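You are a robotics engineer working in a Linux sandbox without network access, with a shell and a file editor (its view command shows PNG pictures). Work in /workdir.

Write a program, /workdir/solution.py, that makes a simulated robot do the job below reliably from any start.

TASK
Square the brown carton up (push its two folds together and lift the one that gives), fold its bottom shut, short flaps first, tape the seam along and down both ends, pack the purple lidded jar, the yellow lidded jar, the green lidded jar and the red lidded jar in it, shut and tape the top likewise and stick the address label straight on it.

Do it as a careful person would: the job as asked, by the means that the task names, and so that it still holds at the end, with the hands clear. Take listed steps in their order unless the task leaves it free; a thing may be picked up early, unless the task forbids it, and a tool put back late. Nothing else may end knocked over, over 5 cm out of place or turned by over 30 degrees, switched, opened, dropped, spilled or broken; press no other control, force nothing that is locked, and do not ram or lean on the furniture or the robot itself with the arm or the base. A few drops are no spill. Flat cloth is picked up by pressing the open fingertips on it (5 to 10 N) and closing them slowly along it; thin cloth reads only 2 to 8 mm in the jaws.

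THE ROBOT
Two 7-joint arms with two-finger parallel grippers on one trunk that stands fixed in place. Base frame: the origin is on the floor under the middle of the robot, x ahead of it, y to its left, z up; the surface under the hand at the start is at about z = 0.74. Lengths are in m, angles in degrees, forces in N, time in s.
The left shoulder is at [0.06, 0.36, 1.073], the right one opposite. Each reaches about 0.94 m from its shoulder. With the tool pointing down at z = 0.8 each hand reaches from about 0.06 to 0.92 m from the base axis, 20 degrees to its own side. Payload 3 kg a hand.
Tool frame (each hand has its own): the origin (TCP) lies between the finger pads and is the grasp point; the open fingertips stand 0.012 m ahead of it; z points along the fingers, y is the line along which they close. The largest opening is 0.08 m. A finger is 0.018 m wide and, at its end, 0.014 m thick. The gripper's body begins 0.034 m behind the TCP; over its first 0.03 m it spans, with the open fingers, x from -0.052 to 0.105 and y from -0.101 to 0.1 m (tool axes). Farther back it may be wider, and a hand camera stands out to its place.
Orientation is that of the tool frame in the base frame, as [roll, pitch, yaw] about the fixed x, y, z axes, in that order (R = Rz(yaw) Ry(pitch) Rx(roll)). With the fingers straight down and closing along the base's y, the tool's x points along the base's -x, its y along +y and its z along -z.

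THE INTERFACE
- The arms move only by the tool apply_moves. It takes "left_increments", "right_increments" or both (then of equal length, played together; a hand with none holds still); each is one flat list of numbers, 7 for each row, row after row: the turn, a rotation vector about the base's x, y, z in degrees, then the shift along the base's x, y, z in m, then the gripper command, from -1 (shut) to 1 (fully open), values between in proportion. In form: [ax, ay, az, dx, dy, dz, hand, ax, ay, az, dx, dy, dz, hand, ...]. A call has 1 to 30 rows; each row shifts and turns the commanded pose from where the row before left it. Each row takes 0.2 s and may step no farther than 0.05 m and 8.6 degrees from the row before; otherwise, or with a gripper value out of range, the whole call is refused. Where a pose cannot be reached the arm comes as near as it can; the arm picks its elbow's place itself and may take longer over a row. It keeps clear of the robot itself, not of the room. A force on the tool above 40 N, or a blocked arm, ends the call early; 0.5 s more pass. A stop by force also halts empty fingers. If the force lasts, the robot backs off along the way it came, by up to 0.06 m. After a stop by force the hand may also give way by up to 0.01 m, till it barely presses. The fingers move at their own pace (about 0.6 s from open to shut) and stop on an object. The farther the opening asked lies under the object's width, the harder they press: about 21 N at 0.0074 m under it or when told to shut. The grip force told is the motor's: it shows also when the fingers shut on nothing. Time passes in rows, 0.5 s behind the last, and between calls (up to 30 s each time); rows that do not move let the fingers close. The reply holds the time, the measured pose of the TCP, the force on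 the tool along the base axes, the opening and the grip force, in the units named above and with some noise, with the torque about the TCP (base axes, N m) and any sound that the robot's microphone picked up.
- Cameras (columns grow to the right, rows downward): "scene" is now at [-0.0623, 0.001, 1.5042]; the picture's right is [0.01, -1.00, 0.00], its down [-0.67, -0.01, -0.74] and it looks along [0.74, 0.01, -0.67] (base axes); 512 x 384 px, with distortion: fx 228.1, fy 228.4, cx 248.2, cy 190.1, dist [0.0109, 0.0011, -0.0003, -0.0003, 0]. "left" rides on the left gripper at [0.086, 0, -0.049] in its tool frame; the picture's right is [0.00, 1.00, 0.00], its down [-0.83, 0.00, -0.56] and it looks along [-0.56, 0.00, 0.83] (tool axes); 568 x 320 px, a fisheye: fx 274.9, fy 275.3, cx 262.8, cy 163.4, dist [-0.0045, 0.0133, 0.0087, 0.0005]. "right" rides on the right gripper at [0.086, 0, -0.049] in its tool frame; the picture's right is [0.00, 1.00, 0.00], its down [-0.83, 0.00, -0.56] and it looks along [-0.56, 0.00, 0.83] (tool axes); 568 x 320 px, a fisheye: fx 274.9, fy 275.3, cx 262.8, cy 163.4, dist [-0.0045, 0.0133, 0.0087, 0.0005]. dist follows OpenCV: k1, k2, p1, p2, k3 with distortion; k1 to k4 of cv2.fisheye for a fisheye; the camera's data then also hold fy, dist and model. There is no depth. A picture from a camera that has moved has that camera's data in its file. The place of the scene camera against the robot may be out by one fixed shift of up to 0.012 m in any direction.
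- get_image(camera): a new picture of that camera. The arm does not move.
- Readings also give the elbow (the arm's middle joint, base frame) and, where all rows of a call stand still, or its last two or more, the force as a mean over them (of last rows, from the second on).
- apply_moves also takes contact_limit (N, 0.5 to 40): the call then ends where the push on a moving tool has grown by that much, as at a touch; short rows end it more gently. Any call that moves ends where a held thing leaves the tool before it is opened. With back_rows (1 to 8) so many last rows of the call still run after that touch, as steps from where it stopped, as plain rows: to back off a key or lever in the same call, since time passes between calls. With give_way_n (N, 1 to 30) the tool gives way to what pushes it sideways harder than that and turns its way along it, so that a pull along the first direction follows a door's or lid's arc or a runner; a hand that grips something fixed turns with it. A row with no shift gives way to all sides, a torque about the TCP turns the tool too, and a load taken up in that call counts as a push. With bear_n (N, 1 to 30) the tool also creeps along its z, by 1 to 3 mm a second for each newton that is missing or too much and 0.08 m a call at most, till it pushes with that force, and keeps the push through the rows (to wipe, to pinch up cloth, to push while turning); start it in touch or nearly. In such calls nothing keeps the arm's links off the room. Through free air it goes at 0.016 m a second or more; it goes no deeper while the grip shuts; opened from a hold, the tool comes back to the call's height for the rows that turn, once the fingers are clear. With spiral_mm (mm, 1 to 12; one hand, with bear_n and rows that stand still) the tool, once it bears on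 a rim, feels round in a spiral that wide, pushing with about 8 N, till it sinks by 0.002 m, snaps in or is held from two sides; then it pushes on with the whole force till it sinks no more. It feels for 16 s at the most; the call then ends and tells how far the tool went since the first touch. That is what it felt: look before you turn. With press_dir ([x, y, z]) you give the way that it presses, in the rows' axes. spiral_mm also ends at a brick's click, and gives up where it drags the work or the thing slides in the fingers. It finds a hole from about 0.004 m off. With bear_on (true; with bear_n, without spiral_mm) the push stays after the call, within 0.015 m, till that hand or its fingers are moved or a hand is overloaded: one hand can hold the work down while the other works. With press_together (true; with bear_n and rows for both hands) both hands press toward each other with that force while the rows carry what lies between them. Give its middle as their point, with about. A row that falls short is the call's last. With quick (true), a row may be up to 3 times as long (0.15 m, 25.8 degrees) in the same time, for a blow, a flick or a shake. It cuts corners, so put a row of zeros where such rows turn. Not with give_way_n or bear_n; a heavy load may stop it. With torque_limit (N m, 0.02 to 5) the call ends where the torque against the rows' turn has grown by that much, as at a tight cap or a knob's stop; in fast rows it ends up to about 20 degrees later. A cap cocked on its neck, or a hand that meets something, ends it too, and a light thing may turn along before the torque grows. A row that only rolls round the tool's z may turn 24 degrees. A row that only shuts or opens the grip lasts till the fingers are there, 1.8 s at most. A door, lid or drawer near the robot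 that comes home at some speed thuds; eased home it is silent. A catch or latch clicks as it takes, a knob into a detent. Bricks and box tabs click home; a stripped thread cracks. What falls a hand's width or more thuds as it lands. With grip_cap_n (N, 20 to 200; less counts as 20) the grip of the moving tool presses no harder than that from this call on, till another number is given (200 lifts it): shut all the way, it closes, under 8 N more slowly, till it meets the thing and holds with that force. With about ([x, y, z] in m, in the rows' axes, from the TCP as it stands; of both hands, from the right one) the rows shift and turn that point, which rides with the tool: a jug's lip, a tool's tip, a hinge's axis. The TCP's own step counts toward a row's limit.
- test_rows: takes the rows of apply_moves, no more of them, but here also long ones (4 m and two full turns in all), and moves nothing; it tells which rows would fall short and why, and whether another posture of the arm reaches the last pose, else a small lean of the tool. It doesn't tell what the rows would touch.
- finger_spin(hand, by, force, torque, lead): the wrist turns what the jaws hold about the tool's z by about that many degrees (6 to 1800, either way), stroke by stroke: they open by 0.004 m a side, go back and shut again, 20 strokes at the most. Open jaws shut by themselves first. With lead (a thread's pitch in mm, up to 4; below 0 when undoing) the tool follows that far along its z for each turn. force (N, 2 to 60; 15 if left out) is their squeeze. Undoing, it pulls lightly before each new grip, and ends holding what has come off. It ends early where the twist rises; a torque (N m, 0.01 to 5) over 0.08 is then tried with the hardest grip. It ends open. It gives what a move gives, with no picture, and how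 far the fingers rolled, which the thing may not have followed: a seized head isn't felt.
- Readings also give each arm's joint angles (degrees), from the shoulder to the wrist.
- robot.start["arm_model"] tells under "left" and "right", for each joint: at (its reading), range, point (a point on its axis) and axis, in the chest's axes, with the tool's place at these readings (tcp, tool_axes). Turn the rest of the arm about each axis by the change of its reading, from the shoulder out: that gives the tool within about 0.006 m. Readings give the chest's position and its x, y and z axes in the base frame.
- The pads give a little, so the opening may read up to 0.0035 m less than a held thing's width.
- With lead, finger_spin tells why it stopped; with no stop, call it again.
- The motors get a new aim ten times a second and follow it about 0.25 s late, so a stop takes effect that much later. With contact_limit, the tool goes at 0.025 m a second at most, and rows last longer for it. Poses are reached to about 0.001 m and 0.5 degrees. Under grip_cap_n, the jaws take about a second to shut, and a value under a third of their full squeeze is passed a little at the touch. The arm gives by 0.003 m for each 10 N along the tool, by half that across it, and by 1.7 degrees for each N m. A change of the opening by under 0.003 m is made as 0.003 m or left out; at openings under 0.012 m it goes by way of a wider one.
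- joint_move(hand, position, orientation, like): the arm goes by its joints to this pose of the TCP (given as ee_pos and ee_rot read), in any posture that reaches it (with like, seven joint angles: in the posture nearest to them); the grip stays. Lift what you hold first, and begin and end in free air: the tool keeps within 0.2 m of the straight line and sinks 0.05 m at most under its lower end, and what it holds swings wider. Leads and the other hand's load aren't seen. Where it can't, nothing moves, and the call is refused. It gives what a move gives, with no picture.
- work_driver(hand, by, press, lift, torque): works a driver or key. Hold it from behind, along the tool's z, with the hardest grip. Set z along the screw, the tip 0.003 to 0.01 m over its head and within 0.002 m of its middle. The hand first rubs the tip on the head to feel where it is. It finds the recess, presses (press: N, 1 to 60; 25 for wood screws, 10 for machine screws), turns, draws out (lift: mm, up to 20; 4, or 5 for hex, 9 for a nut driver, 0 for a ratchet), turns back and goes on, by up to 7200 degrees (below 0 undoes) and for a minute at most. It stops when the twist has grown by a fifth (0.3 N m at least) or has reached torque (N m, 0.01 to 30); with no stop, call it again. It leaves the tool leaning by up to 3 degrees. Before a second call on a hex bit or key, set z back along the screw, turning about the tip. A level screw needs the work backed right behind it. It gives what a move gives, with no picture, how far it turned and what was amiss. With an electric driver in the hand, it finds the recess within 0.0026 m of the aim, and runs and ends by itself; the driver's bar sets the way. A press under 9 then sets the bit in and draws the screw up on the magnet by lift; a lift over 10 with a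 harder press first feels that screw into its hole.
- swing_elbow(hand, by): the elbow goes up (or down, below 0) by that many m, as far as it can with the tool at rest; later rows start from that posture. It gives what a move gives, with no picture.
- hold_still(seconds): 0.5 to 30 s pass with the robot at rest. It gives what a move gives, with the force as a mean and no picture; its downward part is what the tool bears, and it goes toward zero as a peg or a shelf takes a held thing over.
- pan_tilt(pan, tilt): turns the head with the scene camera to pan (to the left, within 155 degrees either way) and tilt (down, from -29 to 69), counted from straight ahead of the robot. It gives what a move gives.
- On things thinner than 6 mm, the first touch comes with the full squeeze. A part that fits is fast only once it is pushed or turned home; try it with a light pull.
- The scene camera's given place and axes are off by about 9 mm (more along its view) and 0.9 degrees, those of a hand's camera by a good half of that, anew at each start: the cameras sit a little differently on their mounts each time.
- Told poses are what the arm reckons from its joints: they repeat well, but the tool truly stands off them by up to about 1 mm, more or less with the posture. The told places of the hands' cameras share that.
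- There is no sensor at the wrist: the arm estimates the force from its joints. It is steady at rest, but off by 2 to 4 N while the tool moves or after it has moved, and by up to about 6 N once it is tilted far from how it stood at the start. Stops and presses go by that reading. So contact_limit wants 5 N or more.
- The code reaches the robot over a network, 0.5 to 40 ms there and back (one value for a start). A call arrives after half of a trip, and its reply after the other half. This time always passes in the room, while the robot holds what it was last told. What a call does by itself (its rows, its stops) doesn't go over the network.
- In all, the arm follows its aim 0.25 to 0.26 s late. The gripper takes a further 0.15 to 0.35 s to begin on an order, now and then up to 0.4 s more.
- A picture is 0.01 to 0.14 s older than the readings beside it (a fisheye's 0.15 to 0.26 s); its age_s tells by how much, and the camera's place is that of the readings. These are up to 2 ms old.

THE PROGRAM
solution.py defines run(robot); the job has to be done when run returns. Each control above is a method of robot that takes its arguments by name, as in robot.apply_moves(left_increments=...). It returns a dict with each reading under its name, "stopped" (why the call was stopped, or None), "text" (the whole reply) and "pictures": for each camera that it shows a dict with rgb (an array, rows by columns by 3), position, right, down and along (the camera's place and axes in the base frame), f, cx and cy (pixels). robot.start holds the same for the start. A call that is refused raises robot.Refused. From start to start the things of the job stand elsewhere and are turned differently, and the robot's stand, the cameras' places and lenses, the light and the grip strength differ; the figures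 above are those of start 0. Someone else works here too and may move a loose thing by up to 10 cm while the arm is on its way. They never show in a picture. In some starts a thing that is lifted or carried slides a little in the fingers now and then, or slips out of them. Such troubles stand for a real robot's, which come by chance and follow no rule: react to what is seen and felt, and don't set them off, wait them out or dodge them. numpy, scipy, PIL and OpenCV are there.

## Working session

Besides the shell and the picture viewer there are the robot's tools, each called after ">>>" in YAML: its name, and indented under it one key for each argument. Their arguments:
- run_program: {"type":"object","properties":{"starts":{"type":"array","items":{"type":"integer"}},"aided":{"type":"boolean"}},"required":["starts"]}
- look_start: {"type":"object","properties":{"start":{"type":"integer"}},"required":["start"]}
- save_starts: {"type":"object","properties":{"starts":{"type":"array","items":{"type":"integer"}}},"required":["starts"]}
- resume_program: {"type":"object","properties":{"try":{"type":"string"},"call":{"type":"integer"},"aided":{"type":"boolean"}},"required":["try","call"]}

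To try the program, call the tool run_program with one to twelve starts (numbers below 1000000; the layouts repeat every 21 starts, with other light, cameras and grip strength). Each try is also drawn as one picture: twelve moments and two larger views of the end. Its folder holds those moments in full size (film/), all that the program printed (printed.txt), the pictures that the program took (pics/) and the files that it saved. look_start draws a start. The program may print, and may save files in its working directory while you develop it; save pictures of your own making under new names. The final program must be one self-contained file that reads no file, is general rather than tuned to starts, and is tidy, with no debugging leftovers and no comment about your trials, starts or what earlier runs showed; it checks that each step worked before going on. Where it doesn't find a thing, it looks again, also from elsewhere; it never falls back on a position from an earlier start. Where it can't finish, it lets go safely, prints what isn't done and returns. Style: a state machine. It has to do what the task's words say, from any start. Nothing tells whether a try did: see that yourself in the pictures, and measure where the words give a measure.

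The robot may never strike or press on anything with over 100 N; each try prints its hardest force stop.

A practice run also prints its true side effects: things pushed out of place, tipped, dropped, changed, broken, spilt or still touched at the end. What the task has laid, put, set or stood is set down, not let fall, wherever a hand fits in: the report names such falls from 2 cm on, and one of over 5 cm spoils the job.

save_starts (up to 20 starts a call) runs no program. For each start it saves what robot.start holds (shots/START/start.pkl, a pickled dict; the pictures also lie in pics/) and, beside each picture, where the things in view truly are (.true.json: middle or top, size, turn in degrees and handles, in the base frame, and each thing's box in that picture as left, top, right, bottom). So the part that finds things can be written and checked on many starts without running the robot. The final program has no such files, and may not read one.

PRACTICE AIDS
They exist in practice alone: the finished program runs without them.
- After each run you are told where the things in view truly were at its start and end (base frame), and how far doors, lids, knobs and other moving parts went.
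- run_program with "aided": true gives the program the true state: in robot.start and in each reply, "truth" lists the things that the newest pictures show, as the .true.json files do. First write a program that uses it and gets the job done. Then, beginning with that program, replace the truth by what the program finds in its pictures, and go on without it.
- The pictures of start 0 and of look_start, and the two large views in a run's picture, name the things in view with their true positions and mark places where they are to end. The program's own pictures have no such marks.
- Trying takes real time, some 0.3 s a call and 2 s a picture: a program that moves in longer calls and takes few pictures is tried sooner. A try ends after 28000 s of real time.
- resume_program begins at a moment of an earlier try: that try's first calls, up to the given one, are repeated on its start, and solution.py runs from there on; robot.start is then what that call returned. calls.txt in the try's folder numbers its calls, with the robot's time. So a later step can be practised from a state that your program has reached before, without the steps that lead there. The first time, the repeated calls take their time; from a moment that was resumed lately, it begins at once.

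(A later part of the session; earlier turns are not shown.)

>>> run_program:
  starts: [62,63,64,65,66,67,68,69,70,71]
  aided: false

```text
start 62: the program ran to its end; ended at 1046 s after 586 calls; force stops 2, the hardest at 48 N; side effects: tape gun on the floor; picture: runs/079_start62/film.png
truly, at the start (base frame, m): brown carton middle [0.75, 0.02, 0.742], turned -90.0 degrees; purple lidded jar middle [0.762, 0.29, 0.782], turned -98.0 degrees; brown carton inside top [0.705, 0.02, 0.813], turned -90.0 degrees; yellow lidded jar middle [0.762, 0.2, 0.782], turned -80.0 degrees; green lidded jar middle [0.848, 0.29, 0.782], turned -85.0 degrees; red lidded jar middle [0.848, 0.2, 0.782], turned -102.0 degrees; address label middle [0.859, -0.31, 0.815], turned -90.0 degrees; brown carton right bottom flap middle [0.668, -0.145, 0.744], turned to -0.0 degrees (shut 90.0, open 0.0); brown carton back bottom flap middle [0.664, -0.12, 0.751], turned to 0.0 degrees (shut 90.0, open 0.0); brown carton back wall middle [0.75, -0.12, 0.751], turned to 178.0 degrees (shut 90.0, open 0.0); red tape gun middle [0.745, -0.425, 0.769], turned 10.0 degrees; parcel board middle [0.805, 0.245, 0.745], turned -90.0 degrees; brown carton front bottom flap middle [0.664, 0.02, 0.742], turned to 0.0 degrees (shut 90.0, open 0.0); brown carton back top flap middle [0.836, -0.12, 0.751], turned to 0.0 degrees (shut 90.0, open 0.0); brown carton left bottom flap middle [0.668, 0.045, 0.748], turned to 0.0 degrees (shut 90.0, open 0.0); label feeder middle [0.885, -0.31, 0.777], turned -90.0 degrees
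truly, at the end (base frame, m): brown carton middle [0.649, -0.15, 0.861], turned -4.0 degrees; purple lidded jar middle [0.762, 0.29, 0.782], turned -98.0 degrees; brown carton inside top [0.654, -0.079, 0.906], turned -4.0 degrees; yellow lidded jar middle [0.762, 0.2, 0.782], turned -80.0 degrees; green lidded jar middle [0.848, 0.29, 0.782], turned -85.0 degrees; red lidded jar middle [0.848, 0.2, 0.782], turned -102.0 degrees; address label middle [0.859, -0.31, 0.815], turned -90.0 degrees; brown carton front bottom flap middle [0.651, -0.115, 0.912], turned to 90.3 degrees (shut 90.0, open 0.0); brown carton left bottom flap middle [0.595, -0.076, 0.908], turned to 90.0 degrees (shut 90.0, open 0.0); brown carton left wall middle [0.56, -0.072, 0.861], turned to 87.9 degrees (shut 90.0, open 0.0); brown carton back bottom flap middle [0.661, -0.043, 0.912], turned to 90.3 degrees (shut 90.0, open 0.0); brown carton right bottom flap middle [0.717, -0.082, 0.908], turned to 90.0 degrees (shut 90.0, open 0.0); brown carton front top flap middle [0.649, -0.15, 0.775], turned to 0.8 degrees (shut 90.0, open 0.0); brown carton left top flap middle [0.56, -0.072, 0.779], turned to 0.0 degrees (shut 90.0, open 0.0); brown carton right wall middle [0.753, -0.086, 0.861], turned to 87.9 degrees (shut 90.0, open 0.0); brown carton back wall middle [0.664, -0.007, 0.861], turned to 92.1 degrees (shut 90.0, open 0.0)
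truly, parts that move: brown carton right bottom flap turns from 90 (shut) to 0 (open) degrees: -0 at the start, -0 to 101 on the way, 90 at the end; brown carton back bottom flap turns from 90 (shut) to 0 (open) degrees: 0 at the start, -88.9 to 90.5 on the way, 90.3 at the end; brown carton back wall turns from 90 (shut) to 0 (open) degrees: 178 at the start, 47.4 to 178 on the way, 92.1 at the end; brown carton front bottom flap turns from 90 (shut) to 0 (open) degrees: 0 at the start, -89.9 to 90.3 on the way, 90.3 at the end; brown carton back top flap turns from 90 (shut) to 0 (open) degrees: 0 at the start, -1.4 to 1.8 on the way, 1.8 at the end; brown carton left bottom flap turns from 90 (shut) to 0 (open) degrees: 0 at the start, 0 to 104.6 on the way, 90 at the end; brown carton left wall turns from 90 (shut) to 0 (open) degrees: 2 at the start, 2 to 89.1 on the way, 87.9 at the end; brown carton right wall turns from 90 (shut) to 0 (open) degrees: 2 at the start, 2 to 132.6 on the way, 87.9 at the end
Setback in tape_far_end: the tape gun has slid in the fingers
Setback in return_gun: the right hand fell short of its aim
Setback in trail_gun: stopped in row 28 (right hand): the force on the tool passed its limit at 40 N (the readings are from after the stop); the commanded pose is now the measured one
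Setback in trail_gun: stopped in row 11 (right hand): the force on the tool passed its limit at 48 N (the readings are from after the stop); the commanded pose is now the measured one
Setback in seize_gun: the tape gun is not to be seen
Setback in seize_gun: the tape gun is not to be seen
Setback in seize_gun: the tape gun is not to be seen
Setback in seize_gun: the tape gun is not to be seen
Setback in seize_gun: the tape gun is not to be seen
Setback in seize_gun: the tape gun is not to be seen
Setback in seize_gun: the tape gun is not to be seen
Setback in seize_gun: the tape gun is not to be seen
Setback in seize_gun: the tape gun is not to be seen
Not done: shutting and taping the bottom; packing the purple jar; packing the yellow jar; packing the green jar; packing the red jar; shutting and taping the top; putting the tape gun back; sticking the label on straight

start 63: the program ran to its end; ended at 999 s after 519 calls; force stops 0; side effects: none; picture: runs/079_start63/film.png
truly, at the start (base frame, m): brown carton middle [0.713, 0.023, 0.742], turned -82.0 degrees; purple lidded jar middle [0.771, 0.291, 0.782], turned -103.0 degrees; brown carton inside top [0.669, 0.017, 0.813], turned -82.0 degrees; yellow lidded jar middle [0.763, 0.201, 0.782], turned -85.0 degrees; green lidded jar middle [0.857, 0.283, 0.782], turned -90.0 degrees; red lidded jar middle [0.849, 0.193, 0.782], turned -107.0 degrees; address label middle [0.826, -0.281, 0.815], turned -85.0 degrees; brown carton back bottom flap middle [0.646, -0.127, 0.751], turned to 0.0 degrees (shut 90.0, open 0.0); brown carton right bottom flap middle [0.653, -0.151, 0.744], turned to -0.0 degrees (shut 90.0, open 0.0); brown carton back wall middle [0.732, -0.115, 0.751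], turned to 178.0 degrees (shut 90.0, open 0.0); brown carton front bottom flap middle [0.627, 0.012, 0.742], turned to 0.0 degrees (shut 90.0, open 0.0); brown carton left bottom flap middle [0.628, 0.037, 0.748], turned to 0.0 degrees (shut 90.0, open 0.0); brown carton left wall middle [0.71, 0.048, 0.748], turned to 2.0 degrees (shut 90.0, open 0.0); brown carton back top flap middle [0.817, -0.104, 0.751], turned to 0.0 degrees (shut 90.0, open 0.0); label feeder middle [0.852, -0.278, 0.777], turned -85.0 degrees; brown carton front top flap middle [0.799, 0.035, 0.742], turned to 0.0 degrees (shut 90.0, open 0.0)
truly, at the end (base frame, m): brown carton middle [0.632, -0.149, 0.792], turned 171.0 degrees; address label middle [0.636, -0.106, 0.845], turned -99.0 degrees; brown carton front top flap middle [0.637, -0.114, 0.843], turned to 90.3 degrees (shut 90.0, open 0.0); brown carton right top flap middle [0.579, -0.067, 0.839], turned to 89.9 degrees (shut 90.0, open 0.0); brown carton right wall middle [0.544, -0.063, 0.792], turned to 87.6 degrees (shut 90.0, open 0.0); brown carton left top flap middle [0.7, -0.088, 0.839], turned to 89.9 degrees (shut 90.0, open 0.0); brown carton back top flap middle [0.642, -0.042, 0.843], turned to 90.2 degrees (shut 90.0, open 0.0); brown carton left wall middle [0.736, -0.092, 0.792], turned to 87.6 degrees (shut 90.0, open 0.0); brown carton back wall middle [0.648, -0.006, 0.792], turned to 92.4 degrees (shut 90.0, open 0.0); red tape gun middle [0.773, -0.451, 0.769], turned 13.0 degrees; parcel board middle [0.81, 0.242, 0.745], turned -95.0 degrees; label feeder middle [0.852, -0.278, 0.777], turned -85.0 degrees
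truly, parts that move: brown carton back bottom flap turns from 90 (shut) to 0 (open) degrees: 0 at the start, -89.3 to 90.5 on the way, 90 at the end; brown carton right bottom flap turns from 90 (shut) to 0 (open) degrees: -0 at the start, -0 to 102.4 on the way, 89.7 at the end; brown carton back wall turns from 90 (shut) to 0 (open) degrees: 178 at the start, 46.9 to 178 on the way, 92.4 at the end; brown carton front bottom flap turns from 90 (shut) to 0 (open) degrees: 0 at the start, -90 to 90.3 on the way, 90 at the end; brown carton left bottom flap turns from 90 (shut) to 0 (open) degrees: 0 at the start, 0 to 103.3 on the way, 89.7 at the end; brown carton left wall turns from 90 (shut) to 0 (open) degrees: 2 at the start, 2 to 89.3 on the way, 87.6 at the end; brown carton back top flap turns from 90 (shut) to 0 (open) degrees: 0 at the start, -117.3 to 90.5 on the way, 90.2 at the end; brown carton front top flap turns from 90 (shut) to 0 (open) degrees: 0 at the start, -118.5 to 90.3 on the way, 90.3 at the end

start 64: the program ran to its end; ended at 771 s after 389 calls; force stops 12, the hardest at 67 N; side effects: none; picture: runs/079_start64/film.png
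truly, at the start (base frame, m): brown carton middle [0.724, 0.006, 0.742], turned -105.0 degrees; purple lidded jar middle [0.762, 0.29, 0.782], turned -98.0 degrees; brown carton inside top [0.681, 0.017, 0.813], turned -105.0 degrees; yellow lidded jar middle [0.762, 0.2, 0.782], turned -80.0 degrees; green lidded jar middle [0.848, 0.29, 0.782], turned -85.0 degrees; red lidded jar middle [0.848, 0.2, 0.782], turned -102.0 degrees; address label middle [0.849, -0.3, 0.815], turned -83.0 degrees; brown carton back bottom flap middle [0.605, -0.108, 0.751], turned to 0.0 degrees (shut 90.0, open 0.0); brown carton right bottom flap middle [0.602, -0.133, 0.744], turned to -0.0 degrees (shut 90.0, open 0.0); brown carton back wall middle [0.688, -0.13, 0.751], turned to 178.0 degrees (shut 90.0, open 0.0); brown carton front bottom flap middle [0.64, 0.028, 0.742], turned to 0.0 degrees (shut 90.0, open 0.0); brown carton left bottom flap middle [0.65, 0.051, 0.748], turned to 0.0 degrees (shut 90.0, open 0.0); brown carton back top flap middle [0.772, -0.152, 0.751], turned to 0.0 degrees (shut 90.0, open 0.0); brown carton left wall middle [0.73, 0.03, 0.748], turned to 2.0 degrees (shut 90.0, open 0.0); brown carton front top flap middle [0.807, -0.016, 0.742], turned to 0.0 degrees (shut 90.0, open 0.0); brown carton left top flap middle [0.81, 0.009, 0.748], turned to 0.0 degrees (shut 90.0, open 0.0)
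truly, at the end (base frame, m): brown carton middle [0.679, -0.065, 0.861], turned 19.0 degrees; purple lidded jar middle [0.762, 0.29, 0.782], turned -98.0 degrees; brown carton inside top [0.656, 0.003, 0.906], turned 19.0 degrees; yellow lidded jar middle [0.762, 0.2, 0.782], turned -80.0 degrees; green lidded jar middle [0.848, 0.29, 0.782], turned -85.0 degrees; red lidded jar middle [0.848, 0.2, 0.782], turned -102.0 degrees; address label middle [0.849, -0.3, 0.815], turned -83.0 degrees; brown carton back wall middle [0.634, 0.072, 0.861], turned to 91.2 degrees (shut 90.0, open 0.0); brown carton back bottom flap middle [0.646, 0.038, 0.912], turned to 90.2 degrees (shut 90.0, open 0.0); brown carton left bottom flap middle [0.599, -0.017, 0.908], turned to 89.8 degrees (shut 90.0, open 0.0); brown carton left wall middle [0.565, -0.028, 0.861], turned to 88.8 degrees (shut 90.0, open 0.0); brown carton front bottom flap middle [0.668, -0.031, 0.912], turned to 90.2 degrees (shut 90.0, open 0.0); red tape gun middle [0.683, -0.144, 0.769], turned -165.0 degrees; brown carton right bottom flap middle [0.714, 0.024, 0.908], turned to 89.8 degrees (shut 90.0, open 0.0); brown carton back top flap middle [0.635, 0.071, 0.775], turned to 1.5 degrees (shut 90.0, open 0.0); brown carton left top flap middle [0.565, -0.028, 0.779], turned to 0.0 degrees (shut 90.0, open 0.0)
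truly, parts that move: brown carton back bottom flap turns from 90 (shut) to 0 (open) degrees: 0 at the start, -89.1 to 90.7 on the way, 90.2 at the end; brown carton right bottom flap turns from 90 (shut) to 0 (open) degrees: -0 at the start, -0 to 101.7 on the way, 89.8 at the end; brown carton back wall turns from 90 (shut) to 0 (open) degrees: 178 at the start, 46.5 to 178 on the way, 91.2 at the end; brown carton front bottom flap turns from 90 (shut) to 0 (open) degrees: 0 at the start, -89.2 to 90.3 on the way, 90.2 at the end; brown carton left bottom flap turns from 90 (shut) to 0 (open) degrees: 0 at the start, 0 to 103.9 on the way, 89.8 at the end; brown carton back top flap turns from 90 (shut) to 0 (open) degrees: 0 at the start, -2.1 to 1.7 on the way, 1.5 at the end; brown carton left wall turns from 90 (shut) to 0 (open) degrees: 2 at the start, 2 to 90.1 on the way, 88.8 at the end; brown carton front top flap turns from 90 (shut) to 0 (open) degrees: 0 at the start, -2.1 to 8.4 on the way, -0 at the end
ht hand): the held thing left the tool; the commanded pose is now the measured one
Setback in seize_gun: stopped in row 6 (right hand): the force on the tool passed its limit at 67 N (the readings are from after the stop); the commanded pose is now the measured one
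Setback in seize_gun: stopped in row 6 (right hand): the force on the tool passed its limit at 43 N (the readings are from after the stop); the commanded pose is now the measured one
Setback in seize_gun: stopped in row 2 (right hand): the force on the tool passed its limit at 52 N (the readings are from after the stop); the commanded pose is now the measured one
Setback in seize_gun: stopped in row 2 (right hand): the force on the tool passed its limit at 51 N (the readings are from after the stop); the commanded pose is now the measured one
Setback in seize_gun: stopped in row 2 (right hand): the force on the tool passed its limit at 40 N (the readings are from after the stop); the commanded pose is now the measured one
Setback in seize_gun: stopped in row 2 (right hand): the force on the tool passed its limit at 50 N (the readings are from after the stop); the commanded pose is now the measured one
Setback in seize_gun: stopped in row 2 (right hand): the force on the tool passed its limit at 52 N (the readings are from after the stop); the commanded pose is now the measured one
Setback in seize_gun: stopped in row 2 (right hand): the force on the tool passed its limit at 51 N (the readings are from after the stop); the commanded pose is now the measured one
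Setback in seize_gun: stopped in row 2 (right hand): the force on the tool passed its limit at 51 N (the readings are from after the stop); the commanded pose is now the measured one
Setback in seize_gun: stopped in row 2 (right hand): the force on the tool passed its limit at 57 N (the readings are from after the stop); the commanded pose is now the measured one
Setback in seize_gun: stopped in row 2 (right hand): the force on the tool passed its limit at 59 N (the readings are from after the stop); the commanded pose is now the measured one
Setback in seize_gun: stopped in row 2 (right hand): the force on the tool passed its limit at 52 N (the readings are from after the stop); the commanded pose is now the measured one
Not done: shutting and taping the bottom; packing the purple jar; packing the yellow jar; packing the green jar; packing the red jar; shutting and taping the top; putting the tape gun back; sticking the label on straight

start 65: the program ran to its end; ended at 992 s after 529 calls; force stops 0; side effects: none; picture: runs/079_start65/film.png
truly, at the start (base frame, m): brown carton middle [0.735, 0.008, 0.742], turned -83.0 degrees; purple lidded jar middle [0.752, 0.287, 0.782], turned -87.0 degrees; brown carton inside top [0.691, 0.003, 0.813], turned -83.0 degrees; yellow lidded jar middle [0.769, 0.199, 0.782], turned -69.0 degrees; green lidded jar middle [0.836, 0.303, 0.782], turned -74.0 degrees; red lidded jar middle [0.854, 0.215, 0.782], turned -91.0 degrees; address label middle [0.851, -0.284, 0.815], turned -87.0 degrees; brown carton back bottom flap middle [0.665, -0.141, 0.751], turned to 0.0 degrees (shut 90.0, open 0.0); brown carton back wall middle [0.751, -0.131, 0.751], turned to 178.0 degrees (shut 90.0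, open 0.0); brown carton front bottom flap middle [0.649, -0.002, 0.742], turned to 0.0 degrees (shut 90.0, open 0.0); brown carton left bottom flap middle [0.65, 0.024, 0.748], turned to 0.0 degrees (shut 90.0, open 0.0); parcel board middle [0.803, 0.251, 0.745], turned -79.0 degrees; brown carton left wall middle [0.732, 0.033, 0.748], turned to 2.0 degrees (shut 90.0, open 0.0); brown carton back top flap middle [0.837, -0.121, 0.751], turned to 0.0 degrees (shut 90.0, open 0.0); brown carton front top flap middle [0.821, 0.018, 0.742], turned to 0.0 degrees (shut 90.0, open 0.0); brown carton left top flap middle [0.814, 0.043, 0.748], turned to 0.0 degrees (shut 90.0, open 0.0)
truly, at the end (base frame, m): brown carton middle [0.631, -0.151, 0.792], turned 172.0 degrees; address label middle [0.634, -0.107, 0.845], turned -98.0 degrees; brown carton front top flap middle [0.636, -0.116, 0.843], turned to 90.3 degrees (shut 90.0, open 0.0); brown carton right top flap middle [0.578, -0.07, 0.839], turned to 89.9 degrees (shut 90.0, open 0.0); brown carton right wall middle [0.543, -0.066, 0.792], turned to 87.5 degrees (shut 90.0, open 0.0); brown carton left top flap middle [0.699, -0.09, 0.839], turned to 89.9 degrees (shut 90.0, open 0.0); brown carton back top flap middle [0.641, -0.044, 0.843], turned to 90.2 degrees (shut 90.0, open 0.0); brown carton left wall middle [0.735, -0.094, 0.792], turned to 87.5 degrees (shut 90.0, open 0.0); red tape gun middle [0.745, -0.43, 0.769], turned 11.0 degrees; brown carton back wall middle [0.646, -0.009, 0.792], turned to 92.5 degrees (shut 90.0, open 0.0); parcel board middle [0.803, 0.251, 0.745], turned -79.0 degrees
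truly, parts that move: brown carton back bottom flap turns from 90 (shut) to 0 (open) degrees: 0 at the start, -88.9 to 90.3 on the way, 90 at the end; brown carton back wall turns from 90 (shut) to 0 (open) degrees: 178 at the start, 46.2 to 178 on the way, 92.5 at the end; brown carton front bottom flap turns from 90 (shut) to 0 (open) degrees: 0 at the start, -88.7 to 90.3 on the way, 90 at the end; brown carton left bottom flap turns from 90 (shut) to 0 (open) degrees: 0 at the start, 0 to 104.6 on the way, 89.7 at the end; brown carton left wall turns from 90 (shut) to 0 (open) degrees: 2 at the start, 2 to 90.4 on the way, 87.5 at the end; brown carton back top flap turns from 90 (shut) to 0 (open) degrees: 0 at the start, -118.3 to 90.5 on the way, 90.2 at the end; brown carton front top flap turns from 90 (shut) to 0 (open) degrees: 0 at the start, -117.7 to 90.3 on the way, 90.3 at the end; brown carton left top flap turns from 90 (shut) to 0 (open) degrees: 0 at the start, -100.1 to 98.8 on the way, 89.9 at the end
Setback in take_jar: stopped in row 3 (left hand): the held thing left the tool; the commanded pose is now the measured one

start 66: the program ran to its end; ended at 1397 s after 825 calls; force stops 0; side effects: tape gun on the floor; picture: runs/079_start66/film.png
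truly, at the start (base frame, m): brown carton middle [0.722, -0.006, 0.742], turned -103.0 degrees; purple lidded jar middle [0.748, 0.287, 0.782], turned -85.0 degrees; brown carton inside top [0.678, 0.004, 0.813], turned -103.0 degrees; yellow lidded jar middle [0.768, 0.199, 0.782], turned -67.0 degrees; green lidded jar middle [0.832, 0.306, 0.782], turned -72.0 degrees; red lidded jar middle [0.852, 0.218, 0.782], turned -89.0 degrees; address label middle [0.848, -0.295, 0.815], turned -93.0 degrees; brown carton back bottom flap middle [0.606, -0.123, 0.751], turned to 0.0 degrees (shut 90.0, open 0.0); brown carton right bottom flap middle [0.604, -0.148, 0.744], turned to -0.0 degrees (shut 90.0, open 0.0); brown carton back wall middle [0.69, -0.142, 0.751], turned to 178.0 degrees (shut 90.0, open 0.0); brown carton front bottom flap middle [0.637, 0.014, 0.742], turned to 0.0 degrees (shut 90.0, open 0.0); parcel board middle [0.8, 0.253, 0.745], turned -77.0 degrees; brown carton left bottom flap middle [0.647, 0.037, 0.748], turned to 0.0 degrees (shut 90.0, open 0.0); brown carton back top flap middle [0.774, -0.162, 0.751], turned to 0.0 degrees (shut 90.0, open 0.0); brown carton left wall middle [0.727, 0.018, 0.748], turned to 2.0 degrees (shut 90.0, open 0.0); brown carton front top flap middle [0.806, -0.026, 0.742], turned to 0.0 degrees (shut 90.0, open 0.0)
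truly, at the end (base frame, m): brown carton middle [0.631, -0.151, 0.792], turned 172.0 degrees; address label middle [0.848, -0.295, 0.815], turned -93.0 degrees; brown carton front top flap middle [0.636, -0.116, 0.843], turned to 90.3 degrees (shut 90.0, open 0.0); brown carton right top flap middle [0.578, -0.07, 0.839], turned to 90.0 degrees (shut 90.0, open 0.0); brown carton left top flap middle [0.699, -0.089, 0.839], turned to 90.0 degrees (shut 90.0, open 0.0); brown carton right wall middle [0.542, -0.066, 0.792], turned to 87.9 degrees (shut 90.0, open 0.0); brown carton back top flap middle [0.641, -0.043, 0.843], turned to 90.3 degrees (shut 90.0, open 0.0); brown carton left wall middle [0.734, -0.093, 0.792], turned to 87.9 degrees (shut 90.0, open 0.0); brown carton back wall middle [0.646, -0.008, 0.792], turned to 92.1 degrees (shut 90.0, open 0.0); parcel board middle [0.8, 0.253, 0.745], turned -77.0 degrees; label feeder middle [0.874, -0.296, 0.777], turned -93.0 degrees
truly, parts that move: brown carton back bottom flap turns from 90 (shut) to 0 (open) degrees: 0 at the start, -89 to 90.5 on the way, 90 at the end; brown carton right bottom flap turns from 90 (shut) to 0 (open) degrees: -0 at the start, -0 to 99.9 on the way, 89.7 at the end; brown carton back wall turns from 90 (shut) to 0 (open) degrees: 178 at the start, 46.5 to 178 on the way, 92.1 at the end; brown carton front bottom flap turns from 90 (shut) to 0 (open) degrees: 0 at the start, -88.8 to 90.3 on the way, 90 at the end; brown carton left bottom flap turns from 90 (shut) to 0 (open) degrees: 0 at the start, 0 to 104.8 on the way, 89.7 at the end; brown carton back top flap turns from 90 (shut) to 0 (open) degrees: 0 at the start, -119.5 to 90.6 on the way, 90.3 at the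 end; brown carton left wall turns from 90 (shut) to 0 (open) degrees: 2 at the start, 2 to 90 on the way, 87.9 at the end; brown carton front top flap turns from 90 (shut) to 0 (open) degrees: 0 at the start, -118 to 90.3 on the way, 90.3 at the end
Setback in tape_far_end: the tape gun has slid in the fingers
Setback in return_gun: the right hand fell short of its aim
Setback in seize_gun: the tape gun is not to be seen
Setback in seize_gun: the tape gun is not to be seen
Setback in seize_gun: the tape gun is not to be seen
Setback in seize_gun: the tape gun is not to be seen
Setback in seize_gun: the tape gun is not to be seen
Setback in seize_gun: the tape gun is not to be seen
Setback in seize_gun: the tape gun is not to be seen
Setback in seize_gun: the tape gun is not to be seen
Setback in seize_gun: the tape gun is not to be seen
Setback in seize_gun: the tape gun is not to be seen
Setback in seize_gun: the tape gun is not to be seen
Setback in seize_gun: the tape gun is not to be seen
Setback in seize_gun: the tape gun is not to be seen
Not done: shutting and taping the top; putting the tape gun back; sticking the label on straight

start 67: the program ran to its end; ended at 979 s after 511 calls; force stops 0; side effects: none; picture: runs/079_start67/film.png
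truly, at the start (base frame, m): purple lidded jar middle [0.756, 0.294, 0.782], turned -98.0 degrees; brown carton inside top [0.667, 0.041, 0.813], turned -99.0 degrees; yellow lidded jar middle [0.756, 0.204, 0.782], turned -80.0 degrees; green lidded jar middle [0.842, 0.293, 0.782], turned -85.0 degrees; red lidded jar middle [0.842, 0.203, 0.782], turned -102.0 degrees; address label middle [0.828, -0.273, 0.815], turned -88.0 degrees; brown carton back bottom flap middle [0.604, -0.091, 0.751], turned to 0.0 degrees (shut 90.0, open 0.0); brown carton back wall middle [0.69, -0.104, 0.751], turned to 178.0 degrees (shut 90.0, open 0.0); brown carton back top flap middle [0.775, -0.118, 0.751], turned to 0.0 degrees (shut 90.0, open 0.0); label feeder middle [0.854, -0.272, 0.777], turned -88.0 degrees; brown carton front bottom flap middle [0.626, 0.047, 0.742], turned to 0.0 degrees (shut 90.0, open 0.0); brown carton left bottom flap middle [0.634, 0.071, 0.748], turned to 0.0 degrees (shut 90.0, open 0.0); red tape gun middle [0.75, -0.452, 0.769], turned 12.0 degrees; brown carton left wall middle [0.715, 0.059, 0.748], turned to 2.0 degrees (shut 90.0, open 0.0); brown carton front top flap middle [0.797, 0.02, 0.742], turned to 0.0 degrees (shut 90.0, open 0.0)
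truly, at the end (base frame, m): brown carton middle [0.632, -0.151, 0.792], turned 171.0 degrees; address label middle [0.634, -0.106, 0.845], turned -98.0 degrees; brown carton front top flap middle [0.637, -0.116, 0.843], turned to 90.3 degrees (shut 90.0, open 0.0); brown carton right top flap middle [0.579, -0.069, 0.839], turned to 89.9 degrees (shut 90.0, open 0.0); brown carton right wall middle [0.544, -0.065, 0.792], turned to 87.4 degrees (shut 90.0, open 0.0); brown carton left top flap middle [0.7, -0.09, 0.839], turned to 89.9 degrees (shut 90.0, open 0.0); brown carton back top flap middle [0.642, -0.044, 0.843], turned to 90.2 degrees (shut 90.0, open 0.0); brown carton left wall middle [0.735, -0.094, 0.792], turned to 87.4 degrees (shut 90.0, open 0.0); brown carton back wall middle [0.647, -0.008, 0.792], turned to 92.6 degrees (shut 90.0, open 0.0); red tape gun middle [0.765, -0.452, 0.769], turned 11.0 degrees; parcel board middle [0.799, 0.249, 0.745], turned -90.0 degrees; label feeder middle [0.854, -0.272, 0.777], turned -88.0 degrees
truly, parts that move: brown carton back bottom flap turns from 90 (shut) to 0 (open) degrees: 0 at the start, -88.7 to 90.3 on the way, 90 at the end; brown carton back wall turns from 90 (shut) to 0 (open) degrees: 178 at the start, 46.9 to 178 on the way, 92.6 at the end; brown carton back top flap turns from 90 (shut) to 0 (open) degrees: 0 at the start, -117.4 to 90.4 on the way, 90.2 at the end; brown carton front bottom flap turns from 90 (shut) to 0 (open) degrees: 0 at the start, -89.7 to 90.3 on the way, 90 at the end; brown carton left bottom flap turns from 90 (shut) to 0 (open) degrees: 0 at the start, 0 to 102.7 on the way, 89.7 at the end; brown carton left wall turns from 90 (shut) to 0 (open) degrees: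 2 at the start, 2 to 89.4 on the way, 87.4 at the end; brown carton front top flap turns from 90 (shut) to 0 (open) degrees: 0 at the start, -118 to 90.3 on the way, 90.3 at the end; brown carton right bottom flap turns from 90 (shut) to 0 (open) degrees: -0 at the start, -0 to 101.4 on the way, 89.7 at the end

start 68: the program ran to its end; ended at 983 s after 515 calls; force stops 0; side effects: none; picture: runs/079_start68/film.png
truly, at the start (base frame, m): brown carton middle [0.723, 0.013, 0.742], turned -83.0 degrees; purple lidded jar middle [0.765, 0.3, 0.782], turned -103.0 degrees; brown carton inside top [0.679, 0.008, 0.813], turned -83.0 degrees; yellow lidded jar middle [0.757, 0.21, 0.782], turned -85.0 degrees; green lidded jar middle [0.851, 0.292, 0.782], turned -90.0 degrees; red lidded jar middle [0.842, 0.202, 0.782], turned -107.0 degrees; address label middle [0.834, -0.285, 0.815], turned -82.0 degrees; brown carton back bottom flap middle [0.655, -0.136, 0.751], turned to 0.0 degrees (shut 90.0, open 0.0); brown carton back wall middle [0.74, -0.126, 0.751], turned to 178.0 degrees (shut 90.0, open 0.0); parcel board middle [0.804, 0.251, 0.745], turned -95.0 degrees; brown carton left bottom flap middle [0.639, 0.028, 0.748], turned to 0.0 degrees (shut 90.0, open 0.0); red tape gun middle [0.745, -0.425, 0.769], turned 10.0 degrees; brown carton front bottom flap middle [0.638, 0.003, 0.742], turned to 0.0 degrees (shut 90.0, open 0.0); label feeder middle [0.859, -0.282, 0.777], turned -82.0 degrees; brown carton left wall middle [0.72, 0.038, 0.748], turned to 2.0 degrees (shut 90.0, open 0.0); brown carton back top flap middle [0.826, -0.115, 0.751], turned to 0.0 degrees (shut 90.0, open 0.0)
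truly, at the end (base frame, m): brown carton middle [0.634, -0.148, 0.792], turned 172.0 degrees; address label middle [0.637, -0.104, 0.845], turned -98.0 degrees; brown carton front top flap middle [0.639, -0.112, 0.843], turned to 90.3 degrees (shut 90.0, open 0.0); brown carton right top flap middle [0.581, -0.066, 0.839], turned to 89.9 degrees (shut 90.0, open 0.0); brown carton right wall middle [0.546, -0.062, 0.792], turned to 87.6 degrees (shut 90.0, open 0.0); brown carton left top flap middle [0.702, -0.086, 0.839], turned to 89.9 degrees (shut 90.0, open 0.0); brown carton back top flap middle [0.644, -0.04, 0.843], turned to 90.2 degrees (shut 90.0, open 0.0); red tape gun middle [0.748, -0.422, 0.769], turned 10.0 degrees; brown carton left wall middle [0.738, -0.09, 0.792], turned to 87.6 degrees (shut 90.0, open 0.0); brown carton back wall middle [0.649, -0.005, 0.792], turned to 92.4 degrees (shut 90.0, open 0.0); parcel board middle [0.804, 0.251, 0.745], turned -95.0 degrees
truly, parts that move: brown carton back bottom flap turns from 90 (shut) to 0 (open) degrees: 0 at the start, -89.5 to 90.6 on the way, 90 at the end; brown carton back wall turns from 90 (shut) to 0 (open) degrees: 178 at the start, 46.7 to 178 on the way, 92.4 at the end; brown carton left bottom flap turns from 90 (shut) to 0 (open) degrees: 0 at the start, 0 to 104 on the way, 89.7 at the end; brown carton front bottom flap turns from 90 (shut) to 0 (open) degrees: 0 at the start, -89.3 to 90.3 on the way, 90 at the end; brown carton left wall turns from 90 (shut) to 0 (open) degrees: 2 at the start, 2 to 89.6 on the way, 87.6 at the end; brown carton back top flap turns from 90 (shut) to 0 (open) degrees: 0 at the start, -119.3 to 90.6 on the way, 90.2 at the end; brown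 carton right bottom flap turns from 90 (shut) to 0 (open) degrees: -0 at the start, -0 to 101 on the way, 89.7 at the end; brown carton left top flap turns from 90 (shut) to 0 (open) degrees: 0 at the start, -103.1 to 102.4 on the way, 89.9 at the end

start 69: the program ran to its end; ended at 973 s after 509 calls; force stops 0; side effects: none; picture: runs/079_start69/film.png
truly, at the start (base frame, m): brown carton middle [0.711, 0.029, 0.742], turned -89.0 degrees; purple lidded jar middle [0.779, 0.29, 0.782], turned -101.0 degrees; brown carton inside top [0.667, 0.028, 0.813], turned -89.0 degrees; yellow lidded jar middle [0.775, 0.2, 0.782], turned -83.0 degrees; green lidded jar middle [0.865, 0.286, 0.782], turned -88.0 degrees; red lidded jar middle [0.861, 0.196, 0.782], turned -105.0 degrees; address label middle [0.825, -0.29, 0.815], turned -83.0 degrees; brown carton back bottom flap middle [0.627, -0.112, 0.751], turned to 0.0 degrees (shut 90.0, open 0.0); brown carton right bottom flap middle [0.631, -0.137, 0.744], turned to -0.0 degrees (shut 90.0, open 0.0); brown carton back wall middle [0.713, -0.111, 0.751], turned to 178.0 degrees (shut 90.0, open 0.0); brown carton back top flap middle [0.8, -0.11, 0.751], turned to 0.0 degrees (shut 90.0, open 0.0); label feeder middle [0.851, -0.287, 0.777], turned -83.0 degrees; brown carton front bottom flap middle [0.625, 0.027, 0.742], turned to 0.0 degrees (shut 90.0, open 0.0); brown carton left bottom flap middle [0.629, 0.053, 0.748], turned to 0.0 degrees (shut 90.0, open 0.0); brown carton left wall middle [0.711, 0.054, 0.748], turned to 2.0 degrees (shut 90.0, open 0.0); brown carton front top flap middle [0.798, 0.03, 0.742], turned to 0.0 degrees (shut 90.0, open 0.0)
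truly, at the end (base frame, m): brown carton middle [0.633, -0.149, 0.792], turned 171.0 degrees; address label middle [0.635, -0.105, 0.845], turned -98.0 degrees; brown carton front top flap middle [0.638, -0.114, 0.843], turned to 90.3 degrees (shut 90.0, open 0.0); brown carton right top flap middle [0.581, -0.067, 0.839], turned to 89.9 degrees (shut 90.0, open 0.0); brown carton right wall middle [0.545, -0.063, 0.792], turned to 87.5 degrees (shut 90.0, open 0.0); brown carton left top flap middle [0.701, -0.088, 0.839], turned to 89.9 degrees (shut 90.0, open 0.0); brown carton back top flap middle [0.643, -0.041, 0.843], turned to 90.2 degrees (shut 90.0, open 0.0); brown carton left wall middle [0.737, -0.092, 0.792], turned to 87.5 degrees (shut 90.0, open 0.0); brown carton back wall middle [0.649, -0.006, 0.792], turned to 92.5 degrees (shut 90.0, open 0.0); red tape gun middle [0.767, -0.463, 0.769], turned 16.0 degrees; parcel board middle [0.82, 0.243, 0.745], turned -93.0 degrees; label feeder middle [0.851, -0.287, 0.777], turned -83.0 degrees
truly, parts that move: brown carton back bottom flap turns from 90 (shut) to 0 (open) degrees: 0 at the start, -88.4 to 90.3 on the way, 90 at the end; brown carton right bottom flap turns from 90 (shut) to 0 (open) degrees: -0 at the start, -0 to 100.6 on the way, 89.7 at the end; brown carton back wall turns from 90 (shut) to 0 (open) degrees: 178 at the start, 46.7 to 178 on the way, 92.5 at the end; brown carton back top flap turns from 90 (shut) to 0 (open) degrees: 0 at the start, -117.8 to 90.5 on the way, 90.2 at the end; brown carton front bottom flap turns from 90 (shut) to 0 (open) degrees: 0 at the start, -89 to 90.3 on the way, 90 at the end; brown carton left bottom flap turns from 90 (shut) to 0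 (open) degrees: 0 at the start, 0 to 102.2 on the way, 89.7 at the end; brown carton left wall turns from 90 (shut) to 0 (open) degrees: 2 at the start, 2 to 89.5 on the way, 87.5 at the end; brown carton front top flap turns from 90 (shut) to 0 (open) degrees: 0 at the start, -118.8 to 90.3 on the way, 90.3 at the end

start 70: the program ran to its end; ended at 971 s after 507 calls; force stops 0; side effects: none; picture: runs/079_start70/film.png
truly, at the start (base frame, m): purple lidded jar middle [0.762, 0.287, 0.782], turned -100.0 degrees; brown carton inside top [0.695, 0.027, 0.813], turned -95.0 degrees; yellow lidded jar middle [0.759, 0.197, 0.782], turned -82.0 degrees; green lidded jar middle [0.848, 0.283, 0.782], turned -87.0 degrees; red lidded jar middle [0.845, 0.194, 0.782], turned -104.0 degrees; address label middle [0.83, -0.277, 0.815], turned -90.0 degrees; brown carton right bottom flap middle [0.644, -0.134, 0.744], turned to -0.0 degrees (shut 90.0, open 0.0); brown carton back bottom flap middle [0.642, -0.109, 0.751], turned to 0.0 degrees (shut 90.0, open 0.0); brown carton back wall middle [0.729, -0.116, 0.751], turned to 178.0 degrees (shut 90.0, open 0.0); brown carton back top flap middle [0.815, -0.123, 0.751], turned to 0.0 degrees (shut 90.0, open 0.0); label feeder middle [0.856, -0.277, 0.777], turned -90.0 degrees; brown carton front bottom flap middle [0.654, 0.031, 0.742], turned to 0.0 degrees (shut 90.0, open 0.0); brown carton left bottom flap middle [0.66, 0.055, 0.748], turned to 0.0 degrees (shut 90.0, open 0.0); red tape gun middle [0.741, -0.461, 0.769], turned 4.0 degrees; brown carton left wall middle [0.742, 0.049, 0.748], turned to 2.0 degrees (shut 90.0, open 0.0); brown carton front top flap middle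 [0.826, 0.017, 0.742], turned to 0.0 degrees (shut 90.0, open 0.0)
truly, at the end (base frame, m): brown carton middle [0.631, -0.149, 0.792], turned 173.0 degrees; address label middle [0.633, -0.105, 0.845], turned -97.0 degrees; brown carton front top flap middle [0.635, -0.113, 0.843], turned to 90.3 degrees (shut 90.0, open 0.0); brown carton right top flap middle [0.577, -0.069, 0.839], turned to 89.9 degrees (shut 90.0, open 0.0); brown carton right wall middle [0.542, -0.065, 0.792], turned to 88.4 degrees (shut 90.0, open 0.0); brown carton back top flap middle [0.641, -0.041, 0.843], turned to 90.2 degrees (shut 90.0, open 0.0); brown carton left top flap middle [0.698, -0.086, 0.839], turned to 89.9 degrees (shut 90.0, open 0.0); brown carton left wall middle [0.734, -0.089, 0.792], turned to 88.4 degrees (shut 90.0, open 0.0); brown carton back wall middle [0.645, -0.006, 0.792], turned to 91.6 degrees (shut 90.0, open 0.0); red tape gun middle [0.754, -0.46, 0.769], turned 3.0 degrees; parcel board middle [0.804, 0.24, 0.745], turned -92.0 degrees
truly, parts that move: brown carton right bottom flap turns from 90 (shut) to 0 (open) degrees: -0 at the start, -0 to 101 on the way, 89.7 at the end; brown carton back bottom flap turns from 90 (shut) to 0 (open) degrees: 0 at the start, -89.5 to 90.4 on the way, 90 at the end; brown carton back wall turns from 90 (shut) to 0 (open) degrees: 178 at the start, 46 to 178 on the way, 91.6 at the end; brown carton back top flap turns from 90 (shut) to 0 (open) degrees: 0 at the start, -118.3 to 90.6 on the way, 90.2 at the end; brown carton front bottom flap turns from 90 (shut) to 0 (open) degrees: 0 at the start, -89.6 to 90.3 on the way, 90 at the end; brown carton left bottom flap turns from 90 (shut) to 0 (open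) degrees: 0 at the start, 0 to 104 on the way, 89.7 at the end; brown carton left wall turns from 90 (shut) to 0 (open) degrees: 2 at the start, 2 to 90.6 on the way, 88.4 at the end; brown carton front top flap turns from 90 (shut) to 0 (open) degrees: 0 at the start, -119.2 to 90.3 on the way, 90.3 at the end

start 71: the program ran to its end; ended at 993 s after 518 calls; force stops 0; side effects: none; picture: runs/079_start71/film.png
truly, at the start (base frame, m): brown carton middle [0.711, 0.019, 0.742], turned -85.0 degrees; purple lidded jar middle [0.76, 0.311, 0.782], turned -96.0 degrees; brown carton inside top [0.666, 0.015, 0.813], turned -85.0 degrees; yellow lidded jar middle [0.764, 0.221, 0.782], turned -78.0 degrees; green lidded jar middle [0.846, 0.314, 0.782], turned -83.0 degrees; red lidded jar middle [0.85, 0.224, 0.782], turned -100.0 degrees; address label middle [0.836, -0.275, 0.815], turned -99.0 degrees; brown carton back bottom flap middle [0.636, -0.127, 0.751], turned to 0.0 degrees (shut 90.0, open 0.0); brown carton back wall middle [0.722, -0.121, 0.751], turned to 178.0 degrees (shut 90.0, open 0.0); brown carton front bottom flap middle [0.625, 0.012, 0.742], turned to 0.0 degrees (shut 90.0, open 0.0); brown carton left bottom flap middle [0.627, 0.037, 0.748], turned to 0.0 degrees (shut 90.0, open 0.0); brown carton left wall middle [0.709, 0.044, 0.748], turned to 2.0 degrees (shut 90.0, open 0.0); brown carton back top flap middle [0.808, -0.114, 0.751], turned to 0.0 degrees (shut 90.0, open 0.0); brown carton front top flap middle [0.797, 0.026, 0.742], turned to 0.0 degrees (shut 90.0, open 0.0); brown carton left top flap middle [0.791, 0.05, 0.748], turned to 0.0 degrees (shut 90.0, open 0.0); label feeder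 middle [0.861, -0.279, 0.777], turned -99.0 degrees
truly, at the end (base frame, m): brown carton middle [0.629, -0.15, 0.792], turned 172.0 degrees; address label middle [0.63, -0.105, 0.845], turned -98.0 degrees; brown carton front top flap middle [0.634, -0.115, 0.843], turned to 90.3 degrees (shut 90.0, open 0.0); brown carton right top flap middle [0.576, -0.069, 0.839], turned to 89.9 degrees (shut 90.0, open 0.0); brown carton right wall middle [0.541, -0.065, 0.792], turned to 87.7 degrees (shut 90.0, open 0.0); brown carton left top flap middle [0.697, -0.088, 0.839], turned to 89.9 degrees (shut 90.0, open 0.0); brown carton back top flap middle [0.639, -0.042, 0.843], turned to 90.2 degrees (shut 90.0, open 0.0); brown carton left wall middle [0.732, -0.092, 0.792], turned to 87.7 degrees (shut 90.0, open 0.0); brown carton back wall middle [0.644, -0.007, 0.792], turned to 92.3 degrees (shut 90.0, open 0.0); red tape gun middle [0.763, -0.448, 0.769], turned 14.0 degrees; parcel board middle [0.805, 0.267, 0.745], turned -88.0 degrees
truly, parts that move: brown carton back bottom flap turns from 90 (shut) to 0 (open) degrees: 0 at the start, -88.6 to 90.3 on the way, 90 at the end; brown carton back wall turns from 90 (shut) to 0 (open) degrees: 178 at the start, 46.4 to 178 on the way, 92.3 at the end; brown carton front bottom flap turns from 90 (shut) to 0 (open) degrees: 0 at the start, -88.4 to 90.3 on the way, 90 at the end; brown carton left bottom flap turns from 90 (shut) to 0 (open) degrees: 0 at the start, 0 to 103.5 on the way, 89.7 at the end; brown carton left wall turns from 90 (shut) to 0 (open) degrees: 2 at the start, 2 to 90 on the way, 87.7 at the end; brown carton back top flap turns from 90 (shut) to 0 (open) degrees: 0 at the start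, -117.5 to 90.6 on the way, 90.2 at the end; brown carton front top flap turns from 90 (shut) to 0 (open) degrees: 0 at the start, -118 to 90.3 on the way, 90.3 at the end; brown carton left top flap turns from 90 (shut) to 0 (open) degrees: 0 at the start, -101.1 to 101.9 on the way, 89.9 at the end
```

View /workdir/runs/079_start62/film.png

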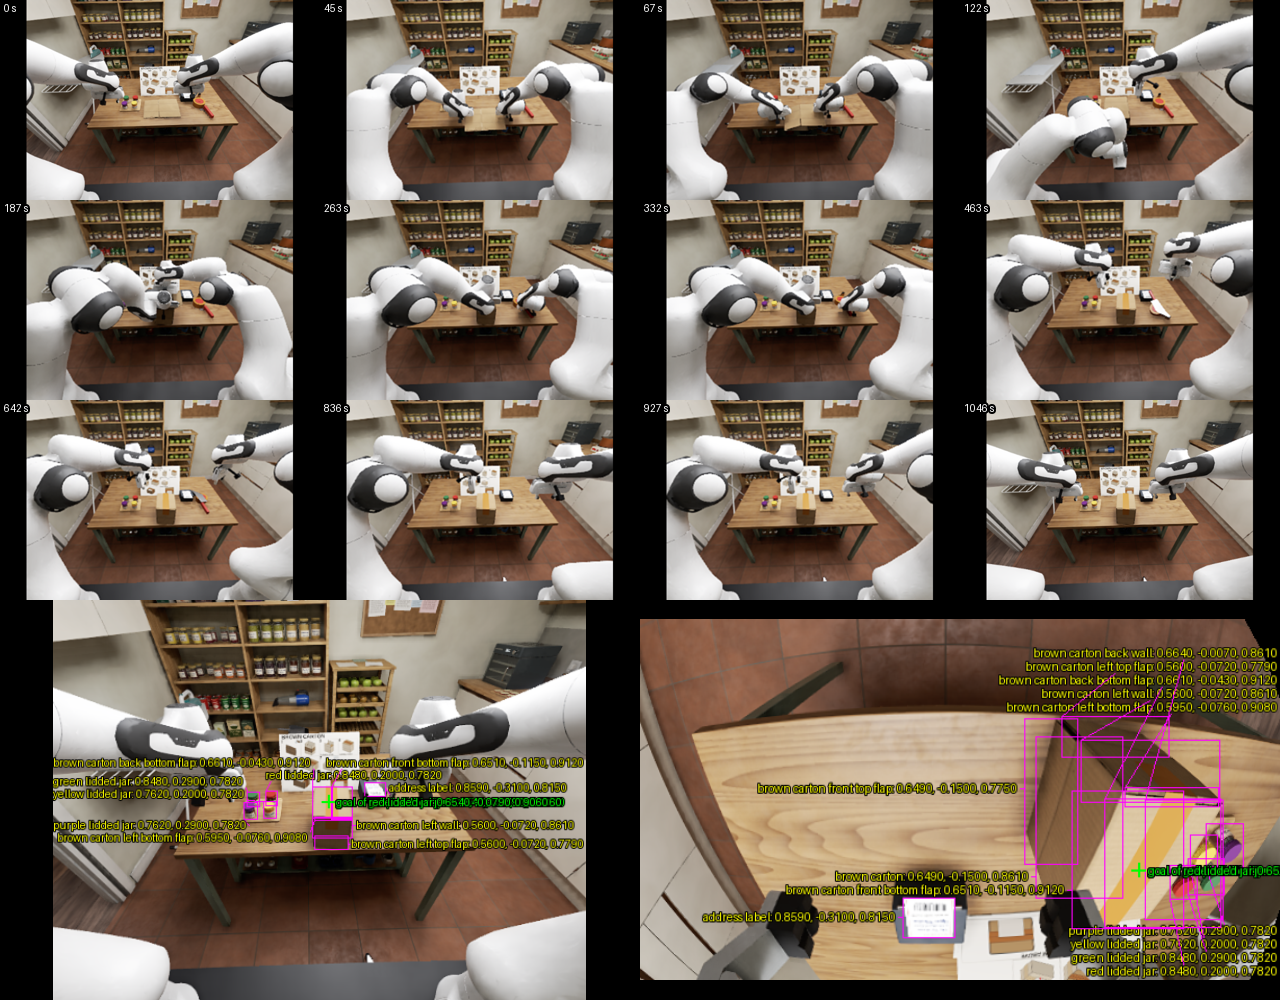

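```bash
cd /workdir; ls runs/079_start62 runs/079_start62/film; ls runs/079_start62/pics | wc -l; cat runs/079_start64/printed.txt | cut -c1-170 | head -5; sed -n 1,3p runs/079_start62/calls.txt; cat tools/views.py; cat tools/build.py
```

```text
runs/079_start62:
calls.txt
film
film.png
pics
printed.txt
solution.py

runs/079_start62/film:
00_0s.png
01_45s.png
02_67s.png
03_122s.png
04_187s.png
05_263s.png
06_332s.png
07_463s.png
08_642s.png
09_836s.png
10_927s.png
11_1046s.png
254
Setback in tape_near_end: stopped in row 2 (right hand): the held thing left the tool; the commanded pose is now the measured one
Setback in seize_gun: stopped in row 6 (right hand): the force on the tool passed its limit at 67 N (the readings are from after the stop); the commanded pose is now the 
Setback in seize_gun: stopped in row 6 (right hand): the force on the tool passed its limit at 43 N (the readings are from after the stop); the commanded pose is now the 
Setback in seize_gun: stopped in row 2 (right hand): the force on the tool passed its limit at 52 N (the readings are from after the stop); the commanded pose is now the 
Setback in seize_gun: stopped in row 2 (right hand): the force on the tool passed its limit at 51 N (the readings are from after the stop); the commanded pose is now the 
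1 1.3 s apply_moves
2 2.4 s hold_still
3 2.4 s get_image
#!/usr/bin/env python3
"""views.py run cols scale n1 n2 ... : montage of kept views (call numbers), hand views turned so that up is up"""
import sys,glob,pickle,cv2,numpy as np
r_,_,st_=sys.argv[1].partition('s'); d=glob.glob(f'/workdir/runs/{int(r_):03d}_'+(f'start{st_}' if st_ else '*'))[0]; cols=int(sys.argv[2]); sc=float(sys.argv[3]); ims=[]
for n in sys.argv[4:]:
    n,*crop=n.split(':')
    r=pickle.load(open(f'{d}/view_{int(n):04d}.pkl','rb')); im=cv2.imdecode(np.frombuffer(r['pic']['rgb'],np.uint8),1)[...,::-1].copy()
    if r['pic']['down'][2]>0: im=im[::-1,::-1].copy()
    if crop:
        x,y,w,h=map(int,crop[0].split(',')); im=im[y:y+h,x:x+w]
    im=cv2.resize(im,None,fx=sc,fy=sc,interpolation=cv2.INTER_CUBIC if sc>1 else cv2.INTER_AREA)
    cv2.putText(im,f"{n} {r['cam']}",(3,12),0,0.45,(0,255,255),1); ims.append(im)
H=max(i.shape[0] for i in ims);W=max(i.shape[1] for i in ims)
ims=[cv2.copyMakeBorder(i,0,H-i.shape[0],0,W-i.shape[1],0) for i in ims]
while len(ims)%cols: ims.append(ims[0]*0)
cv2.imwrite('/workdir/tmp/a.png',np.vstack([np.hstack(ims[i:i+cols]) for i in range(0,len(ims),cols)]))
#!/usr/bin/env python3
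"""build.py [final] [from=RUN:STATE[:k]] [until=STATE] [begin=STATE] [eyes=TruthEyes] [v=1] [strict=0] [keep=0] [x=extra.py]"""
import sys,glob,base64,os
os.chdir('/workdir')
o=dict(a.split('=',1) if '=' in a else (a,'1') for a in sys.argv[1:])
src=''.join(open(f).read() for f in sorted(glob.glob('src/[a-z]_*.py')))
if 'final' in o:
    import re
    src=src.replace('\n\ndef note(*a):\n    pass\n','')
    src=re.sub(r'(?m)^ +note\(.*\n','',src)
    assert 'note' not in src
else:
    snap=''
    if 'from' in o:
        r,st,*k=o['from'].split(':'); r,_,st_=r.partition('s'); d=glob.glob(f'runs/{int(r):03d}_'+(f'start{st_}' if st_ else '*'))[0]
        fs=sorted(glob.glob(f'{d}/**/snap_*_{st}.pkl',recursive=True)); f=fs[int(k[0]) if k else 0]
        snap=base64.b64encode(open(f,'rb').read()).decode(); print('resume',os.path.basename(d),'call',int(os.path.basename(f).split('_')[1]))
    src+=open('src/dev.py').read()
    for x in o.get('x','').split(','):
        if x: src+='\n'+open(x).read()
    src+=f"\nSNAP={snap!r}\nUNTIL={o.get('until')!r}\nBEGIN={o.get('begin')!r}\nEYES={o.get('eyes','LogEyes')!r}\nVERBOSE={int(o.get('v',0))}\nSTRICT={int(o.get('strict',1))}\nKEEP={int(o.get('keep',1))}\n"
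open('solution.py','w').write(src)
compile(src,'solution.py','exec')
```

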